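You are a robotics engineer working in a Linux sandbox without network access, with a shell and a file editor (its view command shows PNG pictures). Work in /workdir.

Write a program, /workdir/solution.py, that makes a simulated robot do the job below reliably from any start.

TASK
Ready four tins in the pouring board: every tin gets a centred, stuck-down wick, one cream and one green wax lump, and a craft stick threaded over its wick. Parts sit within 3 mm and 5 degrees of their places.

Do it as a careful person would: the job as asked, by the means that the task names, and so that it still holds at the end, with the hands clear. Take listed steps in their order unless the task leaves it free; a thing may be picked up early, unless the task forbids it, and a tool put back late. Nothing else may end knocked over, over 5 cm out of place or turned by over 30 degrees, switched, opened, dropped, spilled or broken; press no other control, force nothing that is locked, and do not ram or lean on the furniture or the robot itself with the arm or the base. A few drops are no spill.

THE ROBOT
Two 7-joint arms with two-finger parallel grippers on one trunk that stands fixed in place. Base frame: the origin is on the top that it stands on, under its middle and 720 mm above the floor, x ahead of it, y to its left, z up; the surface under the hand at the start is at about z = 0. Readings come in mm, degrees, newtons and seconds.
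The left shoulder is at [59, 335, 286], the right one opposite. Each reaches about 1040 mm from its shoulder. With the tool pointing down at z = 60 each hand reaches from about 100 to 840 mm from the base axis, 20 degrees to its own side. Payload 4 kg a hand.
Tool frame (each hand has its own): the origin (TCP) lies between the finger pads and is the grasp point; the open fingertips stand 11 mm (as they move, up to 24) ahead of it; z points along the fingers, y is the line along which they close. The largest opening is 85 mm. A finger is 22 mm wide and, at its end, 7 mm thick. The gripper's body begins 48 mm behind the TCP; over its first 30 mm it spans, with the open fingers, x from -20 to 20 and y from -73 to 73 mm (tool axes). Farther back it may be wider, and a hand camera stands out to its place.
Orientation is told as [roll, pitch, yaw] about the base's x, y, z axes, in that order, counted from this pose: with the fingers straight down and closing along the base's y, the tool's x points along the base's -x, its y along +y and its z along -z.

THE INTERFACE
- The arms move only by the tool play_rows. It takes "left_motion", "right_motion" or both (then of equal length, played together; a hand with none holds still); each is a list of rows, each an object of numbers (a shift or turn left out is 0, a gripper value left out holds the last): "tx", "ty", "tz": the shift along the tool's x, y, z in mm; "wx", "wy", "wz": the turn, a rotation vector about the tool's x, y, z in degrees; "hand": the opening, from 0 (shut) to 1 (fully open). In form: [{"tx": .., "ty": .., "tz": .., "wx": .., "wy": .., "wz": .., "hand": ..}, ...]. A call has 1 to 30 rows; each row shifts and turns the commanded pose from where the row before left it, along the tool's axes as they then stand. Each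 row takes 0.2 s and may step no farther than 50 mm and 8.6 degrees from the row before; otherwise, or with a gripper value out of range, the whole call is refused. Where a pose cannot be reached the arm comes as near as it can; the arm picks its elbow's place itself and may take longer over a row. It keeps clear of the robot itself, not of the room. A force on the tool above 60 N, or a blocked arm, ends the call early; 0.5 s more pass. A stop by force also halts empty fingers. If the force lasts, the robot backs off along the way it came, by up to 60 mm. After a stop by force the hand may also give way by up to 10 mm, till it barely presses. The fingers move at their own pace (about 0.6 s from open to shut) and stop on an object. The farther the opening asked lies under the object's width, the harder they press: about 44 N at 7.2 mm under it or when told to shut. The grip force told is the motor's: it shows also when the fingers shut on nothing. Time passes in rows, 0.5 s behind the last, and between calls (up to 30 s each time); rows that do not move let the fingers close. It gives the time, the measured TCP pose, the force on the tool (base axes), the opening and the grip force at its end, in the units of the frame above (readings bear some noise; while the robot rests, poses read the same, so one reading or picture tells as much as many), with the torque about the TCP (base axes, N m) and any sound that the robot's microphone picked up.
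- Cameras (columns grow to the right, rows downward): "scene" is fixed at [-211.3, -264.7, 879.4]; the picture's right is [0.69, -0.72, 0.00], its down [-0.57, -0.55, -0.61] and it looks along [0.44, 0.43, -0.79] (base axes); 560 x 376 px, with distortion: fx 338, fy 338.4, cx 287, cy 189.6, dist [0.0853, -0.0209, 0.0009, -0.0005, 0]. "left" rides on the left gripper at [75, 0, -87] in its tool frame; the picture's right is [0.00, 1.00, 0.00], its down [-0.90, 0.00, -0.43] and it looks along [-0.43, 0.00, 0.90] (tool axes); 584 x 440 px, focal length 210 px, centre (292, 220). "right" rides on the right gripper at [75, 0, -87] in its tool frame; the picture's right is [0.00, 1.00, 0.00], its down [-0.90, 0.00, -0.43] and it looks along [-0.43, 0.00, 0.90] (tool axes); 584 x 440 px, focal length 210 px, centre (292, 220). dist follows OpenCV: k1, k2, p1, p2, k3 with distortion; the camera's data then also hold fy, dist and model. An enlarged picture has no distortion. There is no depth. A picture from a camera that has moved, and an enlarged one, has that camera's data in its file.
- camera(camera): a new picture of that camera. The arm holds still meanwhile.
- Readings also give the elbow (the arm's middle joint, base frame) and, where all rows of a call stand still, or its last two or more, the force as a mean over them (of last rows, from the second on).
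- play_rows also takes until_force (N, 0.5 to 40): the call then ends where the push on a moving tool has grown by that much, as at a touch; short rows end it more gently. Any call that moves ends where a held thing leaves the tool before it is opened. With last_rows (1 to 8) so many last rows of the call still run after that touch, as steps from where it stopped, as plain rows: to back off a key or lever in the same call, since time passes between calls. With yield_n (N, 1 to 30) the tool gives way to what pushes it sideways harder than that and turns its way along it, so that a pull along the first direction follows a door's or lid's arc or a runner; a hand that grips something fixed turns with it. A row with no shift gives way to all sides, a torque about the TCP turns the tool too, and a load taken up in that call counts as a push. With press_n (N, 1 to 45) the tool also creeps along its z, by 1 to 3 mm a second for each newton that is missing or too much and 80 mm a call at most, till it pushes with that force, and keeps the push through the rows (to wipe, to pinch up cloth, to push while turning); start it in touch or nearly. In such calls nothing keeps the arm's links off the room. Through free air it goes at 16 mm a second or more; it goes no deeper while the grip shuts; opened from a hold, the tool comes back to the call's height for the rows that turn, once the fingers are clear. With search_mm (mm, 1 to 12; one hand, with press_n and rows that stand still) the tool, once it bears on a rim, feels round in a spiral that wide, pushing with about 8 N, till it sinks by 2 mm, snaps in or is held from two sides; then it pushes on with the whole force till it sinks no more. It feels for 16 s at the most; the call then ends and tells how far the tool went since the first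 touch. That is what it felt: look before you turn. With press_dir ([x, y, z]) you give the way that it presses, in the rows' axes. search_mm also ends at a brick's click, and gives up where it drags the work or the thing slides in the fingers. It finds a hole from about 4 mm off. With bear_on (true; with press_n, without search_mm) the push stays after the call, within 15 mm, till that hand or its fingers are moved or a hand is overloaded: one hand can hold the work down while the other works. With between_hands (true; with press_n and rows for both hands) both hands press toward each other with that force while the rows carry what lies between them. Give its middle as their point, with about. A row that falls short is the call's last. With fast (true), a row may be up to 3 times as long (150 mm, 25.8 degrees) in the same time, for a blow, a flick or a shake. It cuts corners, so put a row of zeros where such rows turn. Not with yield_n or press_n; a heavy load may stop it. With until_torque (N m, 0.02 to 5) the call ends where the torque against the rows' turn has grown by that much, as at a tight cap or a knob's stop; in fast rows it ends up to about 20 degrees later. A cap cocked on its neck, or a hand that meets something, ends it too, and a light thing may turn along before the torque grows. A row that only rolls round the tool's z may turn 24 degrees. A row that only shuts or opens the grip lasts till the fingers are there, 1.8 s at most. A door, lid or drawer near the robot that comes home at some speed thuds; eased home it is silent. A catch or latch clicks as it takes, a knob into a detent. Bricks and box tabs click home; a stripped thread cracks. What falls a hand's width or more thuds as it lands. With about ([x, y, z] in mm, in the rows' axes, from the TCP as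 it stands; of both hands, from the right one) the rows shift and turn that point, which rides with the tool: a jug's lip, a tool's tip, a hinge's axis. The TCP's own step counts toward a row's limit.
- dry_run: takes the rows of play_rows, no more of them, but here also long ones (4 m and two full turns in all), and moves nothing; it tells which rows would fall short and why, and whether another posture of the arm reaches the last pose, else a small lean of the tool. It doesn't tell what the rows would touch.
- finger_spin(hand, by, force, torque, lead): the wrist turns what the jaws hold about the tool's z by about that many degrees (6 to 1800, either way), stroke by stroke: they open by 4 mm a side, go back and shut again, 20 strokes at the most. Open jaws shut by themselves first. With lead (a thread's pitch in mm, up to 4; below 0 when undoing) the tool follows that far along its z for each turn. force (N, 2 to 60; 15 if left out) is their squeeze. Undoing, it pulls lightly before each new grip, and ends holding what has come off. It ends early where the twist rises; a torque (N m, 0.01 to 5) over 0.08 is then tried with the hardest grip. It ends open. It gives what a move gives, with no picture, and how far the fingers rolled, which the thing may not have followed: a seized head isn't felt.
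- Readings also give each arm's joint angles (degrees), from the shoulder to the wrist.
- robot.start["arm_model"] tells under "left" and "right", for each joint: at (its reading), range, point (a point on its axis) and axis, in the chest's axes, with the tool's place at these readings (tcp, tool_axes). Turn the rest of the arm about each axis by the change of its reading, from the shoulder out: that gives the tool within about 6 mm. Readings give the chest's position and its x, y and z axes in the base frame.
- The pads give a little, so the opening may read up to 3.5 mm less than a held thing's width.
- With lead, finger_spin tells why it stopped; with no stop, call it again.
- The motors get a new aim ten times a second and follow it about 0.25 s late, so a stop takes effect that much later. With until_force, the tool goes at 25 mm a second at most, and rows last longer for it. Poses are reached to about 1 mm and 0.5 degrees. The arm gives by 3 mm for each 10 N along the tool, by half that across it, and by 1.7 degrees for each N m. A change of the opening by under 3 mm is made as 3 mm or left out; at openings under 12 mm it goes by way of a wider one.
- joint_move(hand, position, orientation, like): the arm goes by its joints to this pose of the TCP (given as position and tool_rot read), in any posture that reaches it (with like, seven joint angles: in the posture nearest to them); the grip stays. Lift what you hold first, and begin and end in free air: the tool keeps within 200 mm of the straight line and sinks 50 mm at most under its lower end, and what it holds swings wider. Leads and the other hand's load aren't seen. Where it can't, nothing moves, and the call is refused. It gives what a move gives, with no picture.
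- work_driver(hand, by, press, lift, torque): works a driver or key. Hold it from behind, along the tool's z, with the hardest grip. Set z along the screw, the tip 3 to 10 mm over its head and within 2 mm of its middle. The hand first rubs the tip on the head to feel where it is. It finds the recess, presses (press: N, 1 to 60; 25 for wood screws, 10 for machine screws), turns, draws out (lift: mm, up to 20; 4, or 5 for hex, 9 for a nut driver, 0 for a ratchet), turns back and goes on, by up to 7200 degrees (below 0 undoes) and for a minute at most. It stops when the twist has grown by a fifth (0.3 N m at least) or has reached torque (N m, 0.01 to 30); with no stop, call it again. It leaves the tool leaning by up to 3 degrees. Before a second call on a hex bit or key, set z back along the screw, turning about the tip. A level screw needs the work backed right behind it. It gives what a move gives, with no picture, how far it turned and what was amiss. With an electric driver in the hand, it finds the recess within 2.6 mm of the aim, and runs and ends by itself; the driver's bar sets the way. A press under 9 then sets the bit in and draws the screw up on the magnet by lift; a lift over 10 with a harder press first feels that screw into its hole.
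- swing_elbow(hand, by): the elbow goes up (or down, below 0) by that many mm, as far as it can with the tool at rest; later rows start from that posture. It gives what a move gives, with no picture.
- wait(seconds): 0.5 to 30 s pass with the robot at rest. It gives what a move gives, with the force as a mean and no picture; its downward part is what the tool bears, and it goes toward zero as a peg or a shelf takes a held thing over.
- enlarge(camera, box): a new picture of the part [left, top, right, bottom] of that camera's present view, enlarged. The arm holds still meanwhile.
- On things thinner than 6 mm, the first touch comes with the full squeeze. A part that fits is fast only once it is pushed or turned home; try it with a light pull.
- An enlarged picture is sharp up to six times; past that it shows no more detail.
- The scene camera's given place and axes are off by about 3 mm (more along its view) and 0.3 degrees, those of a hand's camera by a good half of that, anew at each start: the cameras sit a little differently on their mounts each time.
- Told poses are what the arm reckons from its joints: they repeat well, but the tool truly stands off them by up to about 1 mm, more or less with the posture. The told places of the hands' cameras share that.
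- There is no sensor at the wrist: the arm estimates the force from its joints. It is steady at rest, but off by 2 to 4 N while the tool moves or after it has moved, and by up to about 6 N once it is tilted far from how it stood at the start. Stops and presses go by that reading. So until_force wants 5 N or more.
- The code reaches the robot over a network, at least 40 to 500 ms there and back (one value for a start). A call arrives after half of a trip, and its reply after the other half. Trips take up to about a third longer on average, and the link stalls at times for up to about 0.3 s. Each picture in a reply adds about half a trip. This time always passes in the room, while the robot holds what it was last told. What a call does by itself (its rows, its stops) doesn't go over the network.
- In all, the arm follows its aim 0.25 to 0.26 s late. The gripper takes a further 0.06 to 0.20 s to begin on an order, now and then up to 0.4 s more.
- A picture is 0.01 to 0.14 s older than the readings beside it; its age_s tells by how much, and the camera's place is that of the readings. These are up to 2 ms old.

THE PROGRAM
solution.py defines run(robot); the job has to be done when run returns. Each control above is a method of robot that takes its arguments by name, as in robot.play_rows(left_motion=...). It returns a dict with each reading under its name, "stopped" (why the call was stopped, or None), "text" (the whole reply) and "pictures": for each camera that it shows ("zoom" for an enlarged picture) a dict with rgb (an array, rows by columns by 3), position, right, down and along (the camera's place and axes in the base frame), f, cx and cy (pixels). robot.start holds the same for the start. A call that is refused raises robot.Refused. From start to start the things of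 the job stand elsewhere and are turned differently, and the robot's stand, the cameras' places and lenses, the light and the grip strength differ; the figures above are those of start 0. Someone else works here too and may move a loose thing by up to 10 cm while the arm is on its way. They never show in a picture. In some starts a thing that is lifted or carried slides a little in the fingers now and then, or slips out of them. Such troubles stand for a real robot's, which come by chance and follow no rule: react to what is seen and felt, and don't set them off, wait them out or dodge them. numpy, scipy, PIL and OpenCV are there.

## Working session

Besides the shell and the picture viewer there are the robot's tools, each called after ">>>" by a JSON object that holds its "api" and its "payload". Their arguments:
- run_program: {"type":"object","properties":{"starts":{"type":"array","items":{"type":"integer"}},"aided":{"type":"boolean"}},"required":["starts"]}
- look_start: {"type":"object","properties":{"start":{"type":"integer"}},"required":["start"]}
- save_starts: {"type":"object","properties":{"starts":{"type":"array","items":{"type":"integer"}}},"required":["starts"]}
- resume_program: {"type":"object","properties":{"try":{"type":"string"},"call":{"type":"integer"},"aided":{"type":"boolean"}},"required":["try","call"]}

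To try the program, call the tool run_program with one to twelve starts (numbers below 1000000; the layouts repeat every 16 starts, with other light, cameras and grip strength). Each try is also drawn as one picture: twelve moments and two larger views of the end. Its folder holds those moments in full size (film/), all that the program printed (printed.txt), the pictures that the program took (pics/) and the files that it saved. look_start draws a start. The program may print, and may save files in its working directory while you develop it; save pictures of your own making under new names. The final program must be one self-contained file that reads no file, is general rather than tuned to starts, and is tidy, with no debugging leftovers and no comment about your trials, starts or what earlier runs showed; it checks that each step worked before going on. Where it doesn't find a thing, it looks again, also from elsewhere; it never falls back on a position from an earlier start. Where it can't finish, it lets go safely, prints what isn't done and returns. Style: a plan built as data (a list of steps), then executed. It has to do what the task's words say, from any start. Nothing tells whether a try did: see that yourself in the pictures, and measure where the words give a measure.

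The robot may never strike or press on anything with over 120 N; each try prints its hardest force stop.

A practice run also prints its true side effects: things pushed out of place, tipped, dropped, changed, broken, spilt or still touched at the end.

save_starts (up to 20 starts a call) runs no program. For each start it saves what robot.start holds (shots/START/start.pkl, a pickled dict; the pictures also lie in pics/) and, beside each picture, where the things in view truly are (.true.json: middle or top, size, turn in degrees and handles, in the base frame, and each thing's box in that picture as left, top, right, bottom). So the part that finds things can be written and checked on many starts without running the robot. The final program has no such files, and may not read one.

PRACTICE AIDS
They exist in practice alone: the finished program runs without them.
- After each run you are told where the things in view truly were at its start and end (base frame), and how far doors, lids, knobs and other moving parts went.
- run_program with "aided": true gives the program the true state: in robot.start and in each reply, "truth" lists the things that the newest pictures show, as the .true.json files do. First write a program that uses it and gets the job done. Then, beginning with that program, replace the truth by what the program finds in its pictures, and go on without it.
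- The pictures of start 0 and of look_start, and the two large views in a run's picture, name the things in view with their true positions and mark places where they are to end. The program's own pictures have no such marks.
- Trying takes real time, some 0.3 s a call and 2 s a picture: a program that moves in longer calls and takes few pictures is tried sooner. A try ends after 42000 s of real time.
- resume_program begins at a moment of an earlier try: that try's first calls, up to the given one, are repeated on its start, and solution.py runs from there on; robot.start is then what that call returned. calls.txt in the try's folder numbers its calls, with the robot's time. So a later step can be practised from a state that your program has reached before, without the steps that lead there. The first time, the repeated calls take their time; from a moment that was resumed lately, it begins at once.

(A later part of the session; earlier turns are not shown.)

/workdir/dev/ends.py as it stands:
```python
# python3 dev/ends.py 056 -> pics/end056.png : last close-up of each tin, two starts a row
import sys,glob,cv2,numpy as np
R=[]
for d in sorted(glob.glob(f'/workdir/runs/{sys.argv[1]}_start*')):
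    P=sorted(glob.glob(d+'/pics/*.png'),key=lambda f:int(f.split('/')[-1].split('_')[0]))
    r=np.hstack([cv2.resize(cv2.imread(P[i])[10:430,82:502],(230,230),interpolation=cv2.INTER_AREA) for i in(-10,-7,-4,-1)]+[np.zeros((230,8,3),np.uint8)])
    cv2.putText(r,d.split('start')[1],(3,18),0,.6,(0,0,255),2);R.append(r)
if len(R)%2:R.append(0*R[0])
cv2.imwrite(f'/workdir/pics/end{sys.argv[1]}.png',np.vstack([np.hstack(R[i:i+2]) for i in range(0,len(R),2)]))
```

```bash
cd /workdir && for f in runs/069*/printed.txt; do echo "== $f"; grep -v "better grip" $f | cut -c1-170; done; python3 dev/ends.py 069
```

```text
== runs/069_start264/printed.txt
All four tins are ready.
== runs/069_start265/printed.txt
tin 2, green lump: the green lump does not lie as it was seen
All four tins are ready.
== runs/069_start266/printed.txt
tin 2, wick: it slipped out of the fingers
All four tins are ready.
== runs/069_start267/printed.txt
tin 2, cream lump: the cream lump does not lie as it was seen
All four tins are ready.
== runs/069_start268/printed.txt
tin 4, cream lump: the left arm fell short
tin 4, green lump: the green lump does not lie as it was seen
All four tins are ready.
== runs/069_start269/printed.txt
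All four tins are ready.
== runs/069_start270/printed.txt
All four tins are ready.
== runs/069_start271/printed.txt
All four tins are ready.
```

View /workdir/pics/end069.png

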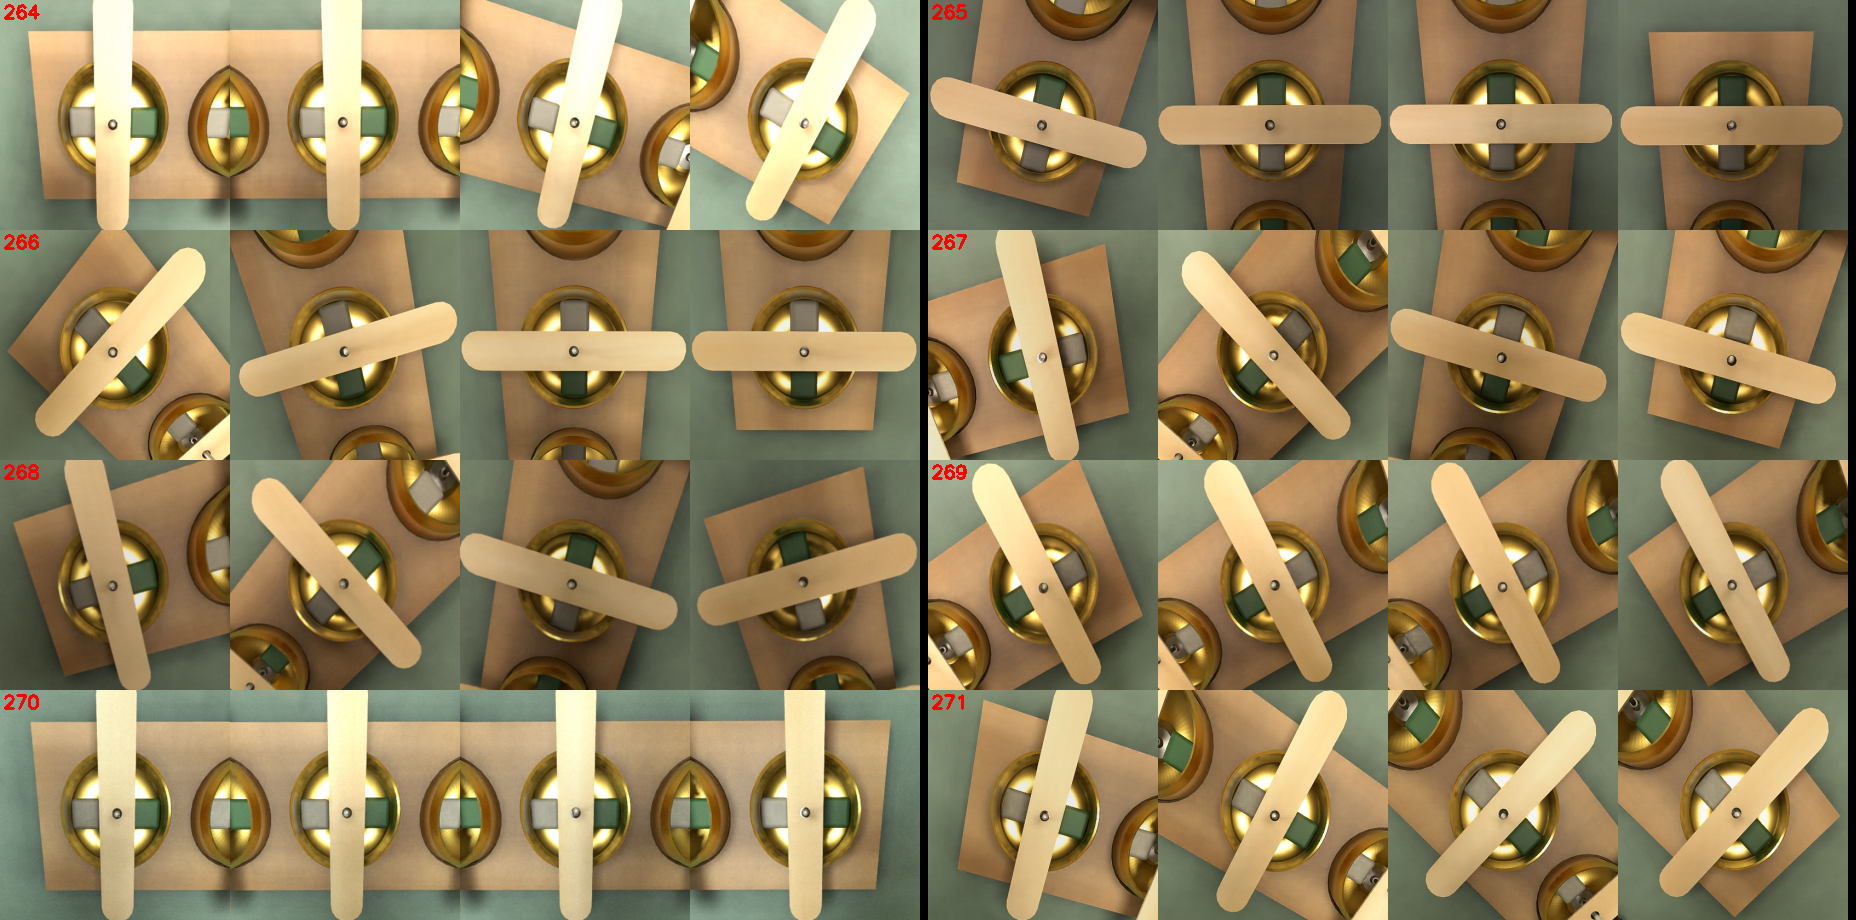

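>>> {"api": "run_program", "payload": {"starts": [272,273,274,275,276,277,278,279]}}

```text
start 272: the program ran to its end; ended at 1337 s after 744 calls; force stops 0; side effects: none; picture: runs/070_start272/film.png
truly, at the start (base frame, mm): pouring board middle [521.0, 112.0, 9.0], turned -15.0 degrees; small gold tin middle [133.0, 421.0, 20.0], turned -128.0 degrees; sticky-footed wick middle [101.0, -23.0, 37.0], turned 15.0 degrees; soy wax lump middle [375.0, 516.0, 15.0], turned -88.0 degrees; green wax lump middle [336.0, 650.0, 9.0], turned 132.0 degrees; drilled craft stick middle [431.0, -57.0, 15.0], turned -60.0 degrees; small gold tin middle [166.0, 244.0, 20.0], turned 22.0 degrees; sticky-footed wick middle [113.0, -68.0, 37.0], turned 15.0 degrees; soy wax lump middle [434.0, 355.0, 9.0], turned -87.0 degrees; drilled craft stick middle [455.0, -99.0, 15.0], turned -60.0 degrees; small gold tin middle [287.0, 152.0, 20.0], turned -23.0 degrees; sticky-footed wick middle [125.0, -112.0, 37.0], turned 15.0 degrees; soy wax lump middle [479.0, 350.0, 9.0], turned -80.0 degrees; drilled craft stick middle [479.0, -140.0, 15.0], turned -60.0 degrees; small gold tin middle [328.0, 254.0, 20.0], turned -51.0 degrees; sticky-footed wick middle [136.0, -157.0, 37.0], turned 15.0 degrees
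truly, at the end (base frame, mm): pouring board middle [519.0, 115.0, 9.0], turned -15.0 degrees; small gold tin middle [556.0, 105.0, 28.0], turned -115.0 degrees; sticky-footed wick middle [630.0, 85.0, 45.0], turned 113.0 degrees; soy wax lump middle [613.0, 89.0, 20.0], turned 166.0 degrees; drilled craft stick middle [482.0, 125.0, 49.0], turned -16.0 degrees; small gold tin middle [629.0, 84.0, 28.0], turned -142.0 degrees; sticky-footed wick middle [555.0, 105.0, 45.0], turned 74.0 degrees; drilled craft stick middle [409.0, 145.0, 49.0], turned -16.0 degrees; small gold tin middle [483.0, 125.0, 28.0], turned -39.0 degrees; sticky-footed wick middle [482.0, 126.0, 45.0], turned 38.0 degrees; green wax lump middle [645.0, 80.0, 20.0], turned -15.0 degrees; drilled craft stick middle [555.0, 105.0, 49.0], turned -15.0 degrees; small gold tin middle [409.0, 145.0, 28.0], turned -82.0 degrees; soy wax lump middle [539.0, 110.0, 20.0], turned 166.0 degrees; green wax lump middle [572.0, 100.0, 20.0], turned 75.0 degrees; drilled craft stick middle [630.0, 84.0, 49.0], turned -16.0 degrees
tin 3, green lump: the green lump does not lie as it was seen
tin 3, green lump: the green lump was set down for a better grip
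tin 4, green lump: the green lump was set down for a better grip
All four tins are ready.

start 273: the program ran to its end; ended at 1047 s after 708 calls; force stops 0; side effects: none; picture: runs/070_start273/film.png
truly, at the start (base frame, mm): pouring board middle [393.0, 220.0, 9.0], turned -30.0 degrees; small gold tin middle [798.0, 403.0, 20.0], turned -14.0 degrees; sticky-footed wick middle [205.0, 208.0, 37.0], turned -72.0 degrees; soy wax lump middle [423.0, 455.0, 9.0], turned -88.0 degrees; green wax lump middle [600.0, 423.0, 9.0], turned -163.0 degrees; drilled craft stick middle [324.0, 70.0, 15.0], turned -129.0 degrees; small gold tin middle [612.0, 534.0, 20.0], turned -9.0 degrees; sticky-footed wick middle [161.0, 193.0, 37.0], turned -72.0 degrees; soy wax lump middle [587.0, 687.0, 9.0], turned -123.0 degrees; green wax lump middle [713.0, 527.0, 15.0], turned 174.0 degrees; drilled craft stick middle [294.0, 32.0, 15.0], turned -129.0 degrees; small gold tin middle [616.0, 307.0, 20.0], turned -87.0 degrees; sticky-footed wick middle [118.0, 179.0, 37.0], turned -72.0 degrees; soy wax lump middle [493.0, 536.0, 9.0], turned -170.0 degrees; green wax lump middle [766.0, 514.0, 15.0], turned -26.0 degrees; drilled craft stick middle [263.0, -5.0, 15.0], turned -129.0 degrees
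truly, at the end (base frame, mm): pouring board middle [393.0, 221.0, 9.0], turned -30.0 degrees; small gold tin middle [293.0, 278.0, 28.0], turned -149.0 degrees; sticky-footed wick middle [294.0, 277.0, 44.0], turned -114.0 degrees; drilled craft stick middle [424.0, 202.0, 49.0], turned -30.0 degrees; small gold tin middle [360.0, 240.0, 28.0], turned -99.0 degrees; soy wax lump middle [308.0, 269.0, 19.0], turned 150.0 degrees; green wax lump middle [346.0, 247.0, 20.0], turned -120.0 degrees; drilled craft stick middle [491.0, 164.0, 49.0], turned -30.0 degrees; small gold tin middle [425.0, 202.0, 28.0], turned -131.0 degrees; green wax lump middle [279.0, 286.0, 19.0], turned 60.0 degrees; drilled craft stick middle [360.0, 238.0, 49.0], turned -30.0 degrees; small gold tin middle [492.0, 164.0, 28.0], turned -77.0 degrees; sticky-footed wick middle [361.0, 238.0, 45.0], turned -95.0 degrees; soy wax lump middle [375.0, 231.0, 20.0], turned -30.0 degrees; drilled craft stick middle [294.0, 277.0, 49.0], turned -30.0 degrees
tin 1, wick: the wick is not where it was seen
tin 4, green lump: the green lump was set down for a better grip
All four tins are ready.

start 274: the program ran to its end; ended at 1282 s after 774 calls; force stops 0; side effects: none; picture: runs/070_start274/film.png
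truly, at the start (base frame, mm): pouring board middle [271.0, 374.0, 9.0], turned 48.0 degrees; small gold tin middle [433.0, 253.0, 20.0], turned -30.0 degrees; sticky-footed wick middle [260.0, 180.0, 37.0], turned -51.0 degrees; soy wax lump middle [684.0, 699.0, 9.0], turned 23.0 degrees; green wax lump middle [354.0, 330.0, 9.0], turned -104.0 degrees; drilled craft stick middle [390.0, 50.0, 15.0], turned -136.0 degrees; small gold tin middle [584.0, 748.0, 20.0], turned -122.0 degrees; sticky-footed wick middle [224.0, 151.0, 37.0], turned -51.0 degrees; soy wax lump middle [606.0, 453.0, 9.0], turned 139.0 degrees; green wax lump middle [584.0, 581.0, 9.0], turned -132.0 degrees; drilled craft stick middle [355.0, 17.0, 15.0], turned -136.0 degrees; small gold tin middle [412.0, 141.0, 20.0], turned -169.0 degrees; sticky-footed wick middle [188.0, 122.0, 37.0], turned -51.0 degrees; soy wax lump middle [516.0, 461.0, 9.0], turned 77.0 degrees; green wax lump middle [702.0, 358.0, 9.0], turned 99.0 degrees; drilled craft stick middle [321.0, -16.0, 15.0], turned -136.0 degrees
truly, at the end (base frame, mm): pouring board middle [272.0, 375.0, 9.0], turned 48.0 degrees; small gold tin middle [349.0, 460.0, 28.0], turned 3.0 degrees; sticky-footed wick middle [350.0, 460.0, 45.0], turned -65.0 degrees; soy wax lump middle [258.0, 360.0, 20.0], turned -40.0 degrees; green wax lump middle [337.0, 447.0, 20.0], turned -132.0 degrees; drilled craft stick middle [299.0, 403.0, 49.0], turned -132.0 degrees; small gold tin middle [247.0, 348.0, 28.0], turned 135.0 degrees; soy wax lump middle [309.0, 416.0, 20.0], turned 138.0 degrees; green wax lump middle [286.0, 391.0, 20.0], turned 138.0 degrees; drilled craft stick middle [349.0, 460.0, 49.0], turned -132.0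 degrees; small gold tin middle [298.0, 404.0, 28.0], turned -166.0 degrees; sticky-footed wick middle [248.0, 347.0, 45.0], turned -15.0 degrees; soy wax lump middle [360.0, 473.0, 20.0], turned 48.0 degrees; green wax lump middle [236.0, 335.0, 20.0], turned -42.0 degrees; drilled craft stick middle [247.0, 347.0, 49.0], turned -132.0 degrees; small gold tin middle [196.0, 291.0, 28.0], turned 94.0 degrees
tin 3, cream lump: the cream lump was set down for a better grip
tin 4, cream lump: the cream lump was set down for a better grip
tin 3, green lump: the green lump was set down for a better grip
tin 4, green lump: the green lump was set down for a better grip
All four tins are ready.

start 275: the program ran to its end; ended at 1176 s after 683 calls; force stops 0; side effects: none; picture: runs/070_start275/film.png
truly, at the start (base frame, mm): pouring board middle [254.0, 109.0, 9.0], turned 174.0 degrees; small gold tin middle [30.0, 541.0, 20.0], turned -79.0 degrees; sticky-footed wick middle [139.0, 0.0, 37.0], turned 14.0 degrees; soy wax lump middle [466.0, 509.0, 9.0], turned 116.0 degrees; green wax lump middle [434.0, 345.0, 9.0], turned -66.0 degrees; drilled craft stick middle [372.0, -20.0, 15.0], turned -115.0 degrees; small gold tin middle [371.0, 277.0, 20.0], turned -82.0 degrees; sticky-footed wick middle [151.0, -45.0, 37.0], turned 14.0 degrees; soy wax lump middle [211.0, 571.0, 15.0], turned -31.0 degrees; green wax lump middle [286.0, 296.0, 9.0], turned -4.0 degrees; drilled craft stick middle [352.0, -63.0, 15.0], turned -115.0 degrees; small gold tin middle [376.0, 419.0, 20.0], turned -18.0 degrees; sticky-footed wick middle [162.0, -89.0, 37.0], turned 14.0 degrees; soy wax lump middle [474.0, 277.0, 9.0], turned -70.0 degrees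; drilled craft stick middle [332.0, -107.0, 15.0], turned -115.0 degrees; small gold tin middle [400.0, 712.0, 20.0], turned -26.0 degrees
truly, at the end (base frame, mm): pouring board middle [253.0, 109.0, 9.0], turned 174.0 degrees; small gold tin middle [366.0, 96.0, 28.0], turned -101.0 degrees; sticky-footed wick middle [291.0, 105.0, 45.0], turned 28.0 degrees; soy wax lump middle [274.0, 106.0, 20.0], turned -7.0 degrees; drilled craft stick middle [139.0, 121.0, 49.0], turned 174.0 degrees; small gold tin middle [140.0, 121.0, 28.0], turned -88.0 degrees; sticky-footed wick middle [367.0, 96.0, 44.0], turned -33.0 degrees; soy wax lump middle [350.0, 98.0, 19.0], turned 174.0 degrees; green wax lump middle [156.0, 119.0, 19.0], turned 174.0 degrees; drilled craft stick middle [216.0, 114.0, 49.0], turned -6.0 degrees; small gold tin middle [216.0, 113.0, 28.0], turned -70.0 degrees; soy wax lump middle [123.0, 123.0, 20.0], turned 84.0 degrees; green wax lump middle [383.0, 93.0, 19.0], turned -7.0 degrees; drilled craft stick middle [291.0, 105.0, 49.0], turned -6.0 degrees; small gold tin middle [291.0, 105.0, 28.0], turned -32.0 degrees; soy wax lump middle [199.0, 115.0, 20.0], turned 84.0 degrees
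tin 1, cream lump: the cream lump was set down for a better grip
All four tins are ready.

start 276: the program ran to its end; ended at 1090 s after 709 calls; force stops 0; side effects: none; picture: runs/070_start276/film.png
truly, at the start (base frame, mm): pouring board middle [268.0, 118.0, 9.0], turned 30.0 degrees; small gold tin middle [127.0, 478.0, 20.0], turned 42.0 degrees; sticky-footed wick middle [240.0, -114.0, 37.0], turned 5.0 degrees; soy wax lump middle [501.0, 192.0, 9.0], turned 107.0 degrees; green wax lump middle [303.0, 642.0, 9.0], turned -104.0 degrees; drilled craft stick middle [469.0, -144.0, 15.0], turned -119.0 degrees; small gold tin middle [461.0, 376.0, 20.0], turned 91.0 degrees; sticky-footed wick middle [244.0, -159.0, 37.0], turned 5.0 degrees; soy wax lump middle [154.0, 672.0, 9.0], turned -15.0 degrees; green wax lump middle [458.0, 446.0, 9.0], turned -68.0 degrees; drilled craft stick middle [445.0, -186.0, 15.0], turned -119.0 degrees; small gold tin middle [271.0, 369.0, 20.0], turned 113.0 degrees; sticky-footed wick middle [247.0, -205.0, 37.0], turned 5.0 degrees; soy wax lump middle [376.0, 551.0, 15.0], turned -92.0 degrees; green wax lump middle [450.0, 311.0, 9.0], turned 58.0 degrees; drilled craft stick middle [422.0, -228.0, 15.0], turned -119.0 degrees
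truly, at the end (base frame, mm): pouring board middle [269.0, 118.0, 9.0], turned 29.0 degrees; small gold tin middle [235.0, 100.0, 28.0], turned 71.0 degrees; sticky-footed wick middle [303.0, 137.0, 44.0], turned 39.0 degrees; soy wax lump middle [383.0, 183.0, 19.0], turned -150.0 degrees; green wax lump middle [221.0, 92.0, 19.0], turned 119.0 degrees; drilled craft stick middle [368.0, 174.0, 49.0], turned -151.0 degrees; small gold tin middle [302.0, 137.0, 28.0], turned -180.0 degrees; soy wax lump middle [184.0, 71.0, 19.0], turned 119.0 degrees; drilled craft stick middle [302.0, 137.0, 49.0], turned -151.0 degrees; small gold tin middle [368.0, 174.0, 28.0], turned 128.0 degrees; sticky-footed wick middle [236.0, 99.0, 44.0], turned 61.0 degrees; drilled craft stick middle [235.0, 100.0, 49.0], turned -151.0 degrees; small gold tin middle [169.0, 62.0, 28.0], turned 154.0 degrees; sticky-footed wick middle [170.0, 61.0, 44.0], turned 17.0 degrees; green wax lump middle [155.0, 54.0, 19.0], turned 30.0 degrees; drilled craft stick middle [170.0, 62.0, 49.0], turned -151.0 degrees
tin 1, wick: it slipped out of the fingers
tin 4, cream lump: the cream lump was set down for a better grip
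tin 4, green lump: the green lump was set down for a better grip
All four tins are ready.

start 277: the program ran to its end; ended at 1000 s after 689 calls; force stops 0; side effects: none; picture: runs/070_start277/film.png
truly, at the start (base frame, mm): pouring board middle [456.0, 387.0, 9.0], turned 31.0 degrees; small gold tin middle [471.0, 594.0, 20.0], turned -48.0 degrees; sticky-footed wick middle [235.0, 251.0, 37.0], turned -17.0 degrees; soy wax lump middle [798.0, 645.0, 15.0], turned -51.0 degrees; green wax lump middle [803.0, 564.0, 15.0], turned -123.0 degrees; drilled craft stick middle [439.0, 107.0, 15.0], turned -138.0 degrees; small gold tin middle [627.0, 533.0, 20.0], turned -112.0 degrees; sticky-footed wick middle [221.0, 208.0, 37.0], turned -17.0 degrees; soy wax lump middle [691.0, 321.0, 9.0], turned -59.0 degrees; green wax lump middle [575.0, 598.0, 9.0], turned -115.0 degrees; drilled craft stick middle [403.0, 75.0, 15.0], turned -138.0 degrees; small gold tin middle [748.0, 525.0, 20.0], turned -33.0 degrees; sticky-footed wick middle [208.0, 164.0, 37.0], turned -17.0 degrees; soy wax lump middle [941.0, 661.0, 9.0], turned 117.0 degrees; green wax lump middle [681.0, 444.0, 9.0], turned 75.0 degrees; drilled craft stick middle [367.0, 43.0, 15.0], turned -138.0 degrees
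truly, at the end (base frame, mm): pouring board middle [456.0, 387.0, 9.0], turned 31.0 degrees; small gold tin middle [554.0, 446.0, 28.0], turned -92.0 degrees; sticky-footed wick middle [424.0, 367.0, 45.0], turned -76.0 degrees; soy wax lump middle [438.0, 377.0, 20.0], turned -59.0 degrees; green wax lump middle [343.0, 320.0, 19.0], turned 31.0 degrees; drilled craft stick middle [554.0, 445.0, 49.0], turned -149.0 degrees; small gold tin middle [488.0, 407.0, 28.0], turned -111.0 degrees; sticky-footed wick middle [359.0, 329.0, 44.0], turned 3.0 degrees; soy wax lump middle [568.0, 455.0, 19.0], turned 31.0 degrees; green wax lump middle [474.0, 399.0, 19.0], turned -149.0 degrees; drilled craft stick middle [489.0, 407.0, 49.0], turned -149.0 degrees; small gold tin middle [423.0, 368.0, 28.0], turned -92.0 degrees; soy wax lump middle [373.0, 338.0, 19.0], turned 121.0 degrees; green wax lump middle [539.0, 437.0, 19.0], turned -59.0 degrees; drilled craft stick middle [423.0, 367.0, 49.0], turned -149.0 degrees; small gold tin middle [358.0, 329.0, 28.0], turned -138.0 degrees
tin 3, cream lump: the cream lump was set down for a better grip
tin 4, cream lump: the cream lump was set down for a better grip
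tin 4, green lump: the green lump was set down for a better grip
All four tins are ready.

start 278: the program ran to its end; ended at 1096 s after 682 calls; force stops 0; side effects: none; picture: runs/070_start278/film.png
truly, at the start (base frame, mm): pouring board middle [270.0, 11.0, 9.0], turned -79.0 degrees; small gold tin middle [351.0, 556.0, 20.0], turned -33.0 degrees; soy wax lump middle [160.0, 120.0, 9.0], turned 53.0 degrees; green wax lump middle [168.0, 382.0, 9.0], turned 41.0 degrees; drilled craft stick middle [357.0, -262.0, 15.0], turned -53.0 degrees; small gold tin middle [543.0, -42.0, 20.0], turned -69.0 degrees; sticky-footed wick middle [193.0, -271.0, 37.0], turned 29.0 degrees; soy wax lump middle [441.0, -7.0, 9.0], turned -113.0 degrees; green wax lump middle [249.0, 298.0, 9.0], turned -172.0 degrees; drilled craft stick middle [386.0, -301.0, 15.0], turned -53.0 degrees; small gold tin middle [375.0, 284.0, 20.0], turned 117.0 degrees; sticky-footed wick middle [215.0, -312.0, 37.0], turned 29.0 degrees; soy wax lump middle [488.0, 370.0, 9.0], turned 19.0 degrees; green wax lump middle [286.0, 356.0, 15.0], turned 175.0 degrees; drilled craft stick middle [415.0, -339.0, 15.0], turned -53.0 degrees; small gold tin middle [571.0, 60.0, 20.0], turned 164.0 degrees
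truly, at the end (base frame, mm): pouring board middle [271.0, 10.0, 9.0], turned -79.0 degrees; small gold tin middle [293.0, -102.0, 28.0], turned -67.0 degrees; green wax lump middle [296.0, -118.0, 20.0], turned -80.0 degrees; small gold tin middle [249.0, 122.0, 28.0], turned -12.0 degrees; sticky-footed wick middle [249.0, 122.0, 44.0], turned 21.0 degrees; green wax lump middle [267.0, 30.0, 20.0], turned -79.0 degrees; drilled craft stick middle [264.0, 47.0, 49.0], turned -79.0 degrees; small gold tin middle [278.0, -27.0, 28.0], turned 113.0 degrees; soy wax lump middle [290.0, -85.0, 20.0], turned 11.0 degrees; green wax lump middle [281.0, -44.0, 20.0], turned 11.0 degrees; drilled craft stick middle [279.0, -28.0, 49.0], turned -79.0 degrees; small gold tin middle [264.0, 47.0, 28.0], turned 145.0 degrees; sticky-footed wick middle [293.0, -102.0, 45.0], turned 76.0 degrees; green wax lump middle [252.0, 105.0, 19.0], turned 11.0 degrees; drilled craft stick middle [293.0, -102.0, 49.0], turned 101.0 degrees
tin 4, green lump: the green lump was set down for a better grip
All four tins are ready.

start 279: the program ran to its end; ended at 954 s after 647 calls; force stops 0; side effects: none; picture: runs/070_start279/film.png
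truly, at the start (base frame, mm): pouring board middle [514.0, 52.0, 9.0], turned -37.0 degrees; small gold tin middle [400.0, 418.0, 20.0], turned 170.0 degrees; sticky-footed wick middle [204.0, 274.0, 37.0], turned -59.0 degrees; soy wax lump middle [464.0, 347.0, 9.0], turned 37.0 degrees; green wax lump middle [699.0, 423.0, 9.0], turned -132.0 degrees; drilled craft stick middle [280.0, 135.0, 15.0], turned -140.0 degrees; small gold tin middle [657.0, 238.0, 20.0], turned -72.0 degrees; sticky-footed wick middle [164.0, 250.0, 37.0], turned -59.0 degrees; soy wax lump middle [687.0, 488.0, 9.0], turned 38.0 degrees; green wax lump middle [643.0, 433.0, 9.0], turned -175.0 degrees; drilled craft stick middle [243.0, 105.0, 15.0], turned -140.0 degrees; small gold tin middle [535.0, 363.0, 20.0], turned -139.0 degrees; sticky-footed wick middle [125.0, 226.0, 37.0], turned -59.0 degrees; soy wax lump middle [510.0, 479.0, 9.0], turned -49.0 degrees; green wax lump middle [529.0, 172.0, 9.0], turned -151.0 degrees; drilled craft stick middle [206.0, 74.0, 15.0], turned -140.0 degrees
truly, at the end (base frame, mm): pouring board middle [514.0, 52.0, 9.0], turned -38.0 degrees; small gold tin middle [484.0, 75.0, 28.0], turned 88.0 degrees; green wax lump middle [471.0, 85.0, 19.0], turned -128.0 degrees; drilled craft stick middle [604.0, -18.0, 49.0], turned 142.0 degrees; small gold tin middle [604.0, -18.0, 28.0], turned -139.0 degrees; soy wax lump middle [437.0, 111.0, 20.0], turned -37.0 degrees; drilled craft stick middle [544.0, 29.0, 49.0], turned -38.0 degrees; small gold tin middle [544.0, 29.0, 28.0], turned 157.0 degrees; sticky-footed wick middle [484.0, 75.0, 44.0], turned 43.0 degrees; soy wax lump middle [497.0, 65.0, 19.0], turned -128.0 degrees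; drilled craft stick middle [484.0, 75.0, 49.0], turned -38.0 degrees; small gold tin middle [423.0, 122.0, 28.0], turned 50.0 degrees; sticky-footed wick middle [423.0, 122.0, 45.0], turned 36.0 degrees; green wax lump middle [410.0, 132.0, 20.0], turned -38.0 degrees; drilled craft stick middle [424.0, 121.0, 49.0], turned -38.0 degrees
All four tins are ready.
```

```bash
cd /workdir && python3 dev/ends.py 070; cmp solution.py solution_069.py && echo same
```

```text
same
```

View /workdir/pics/end070.png

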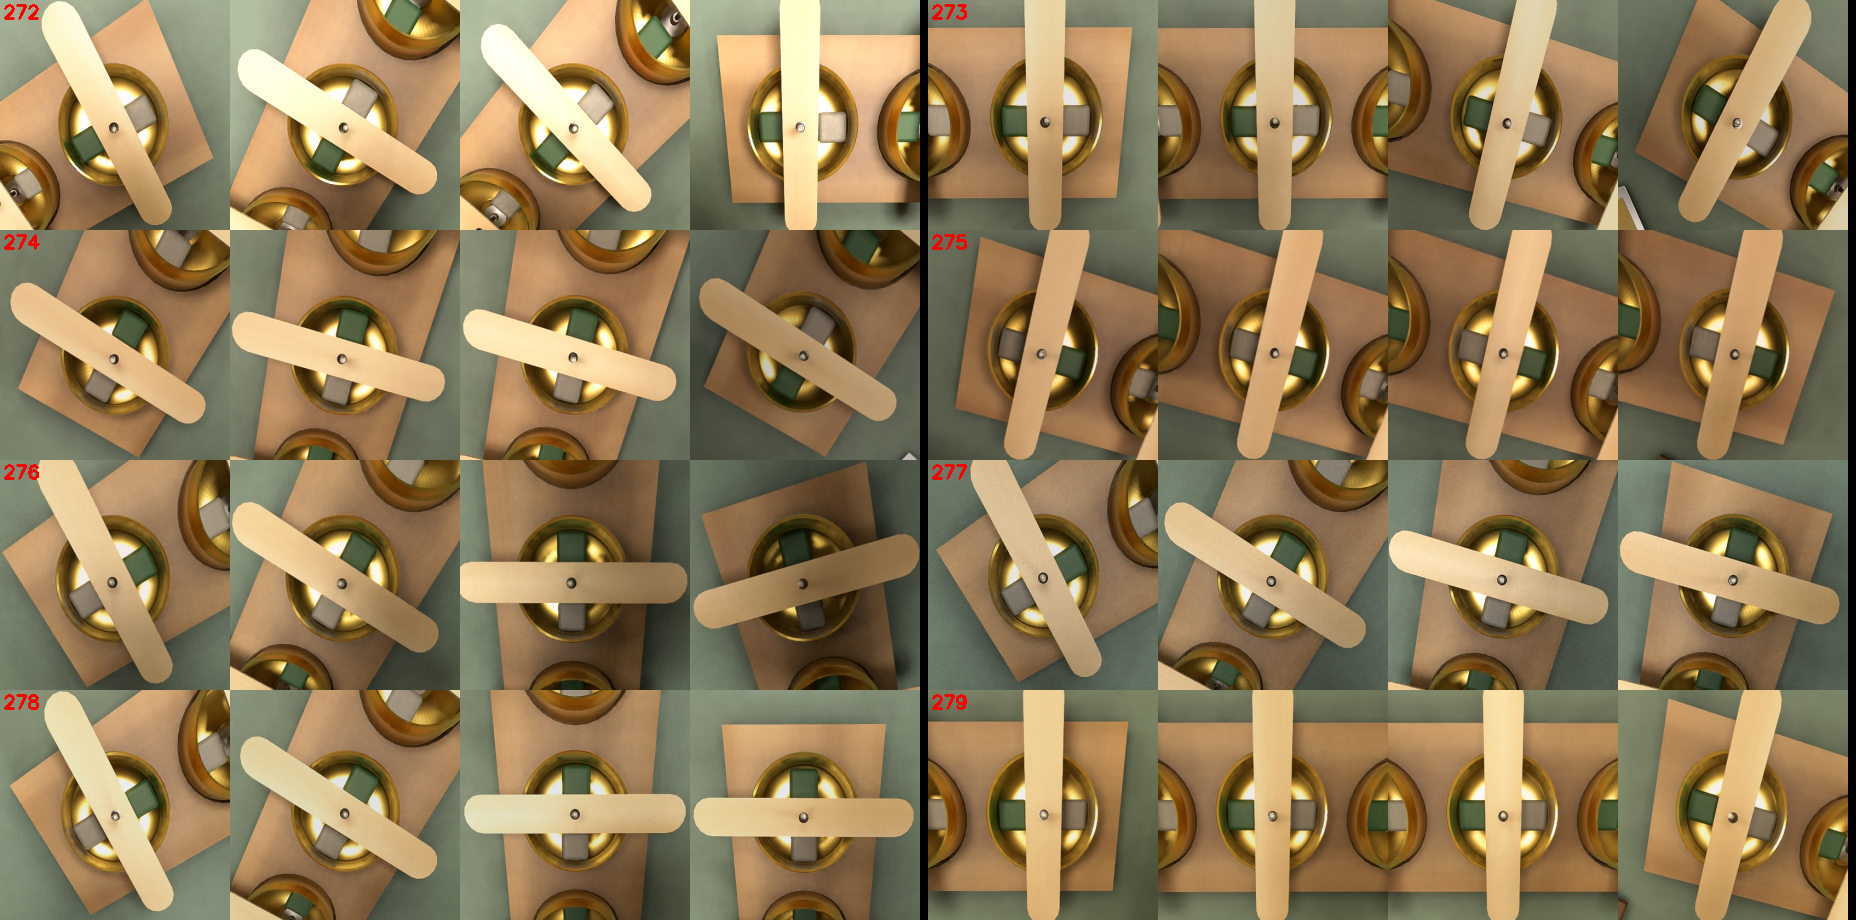

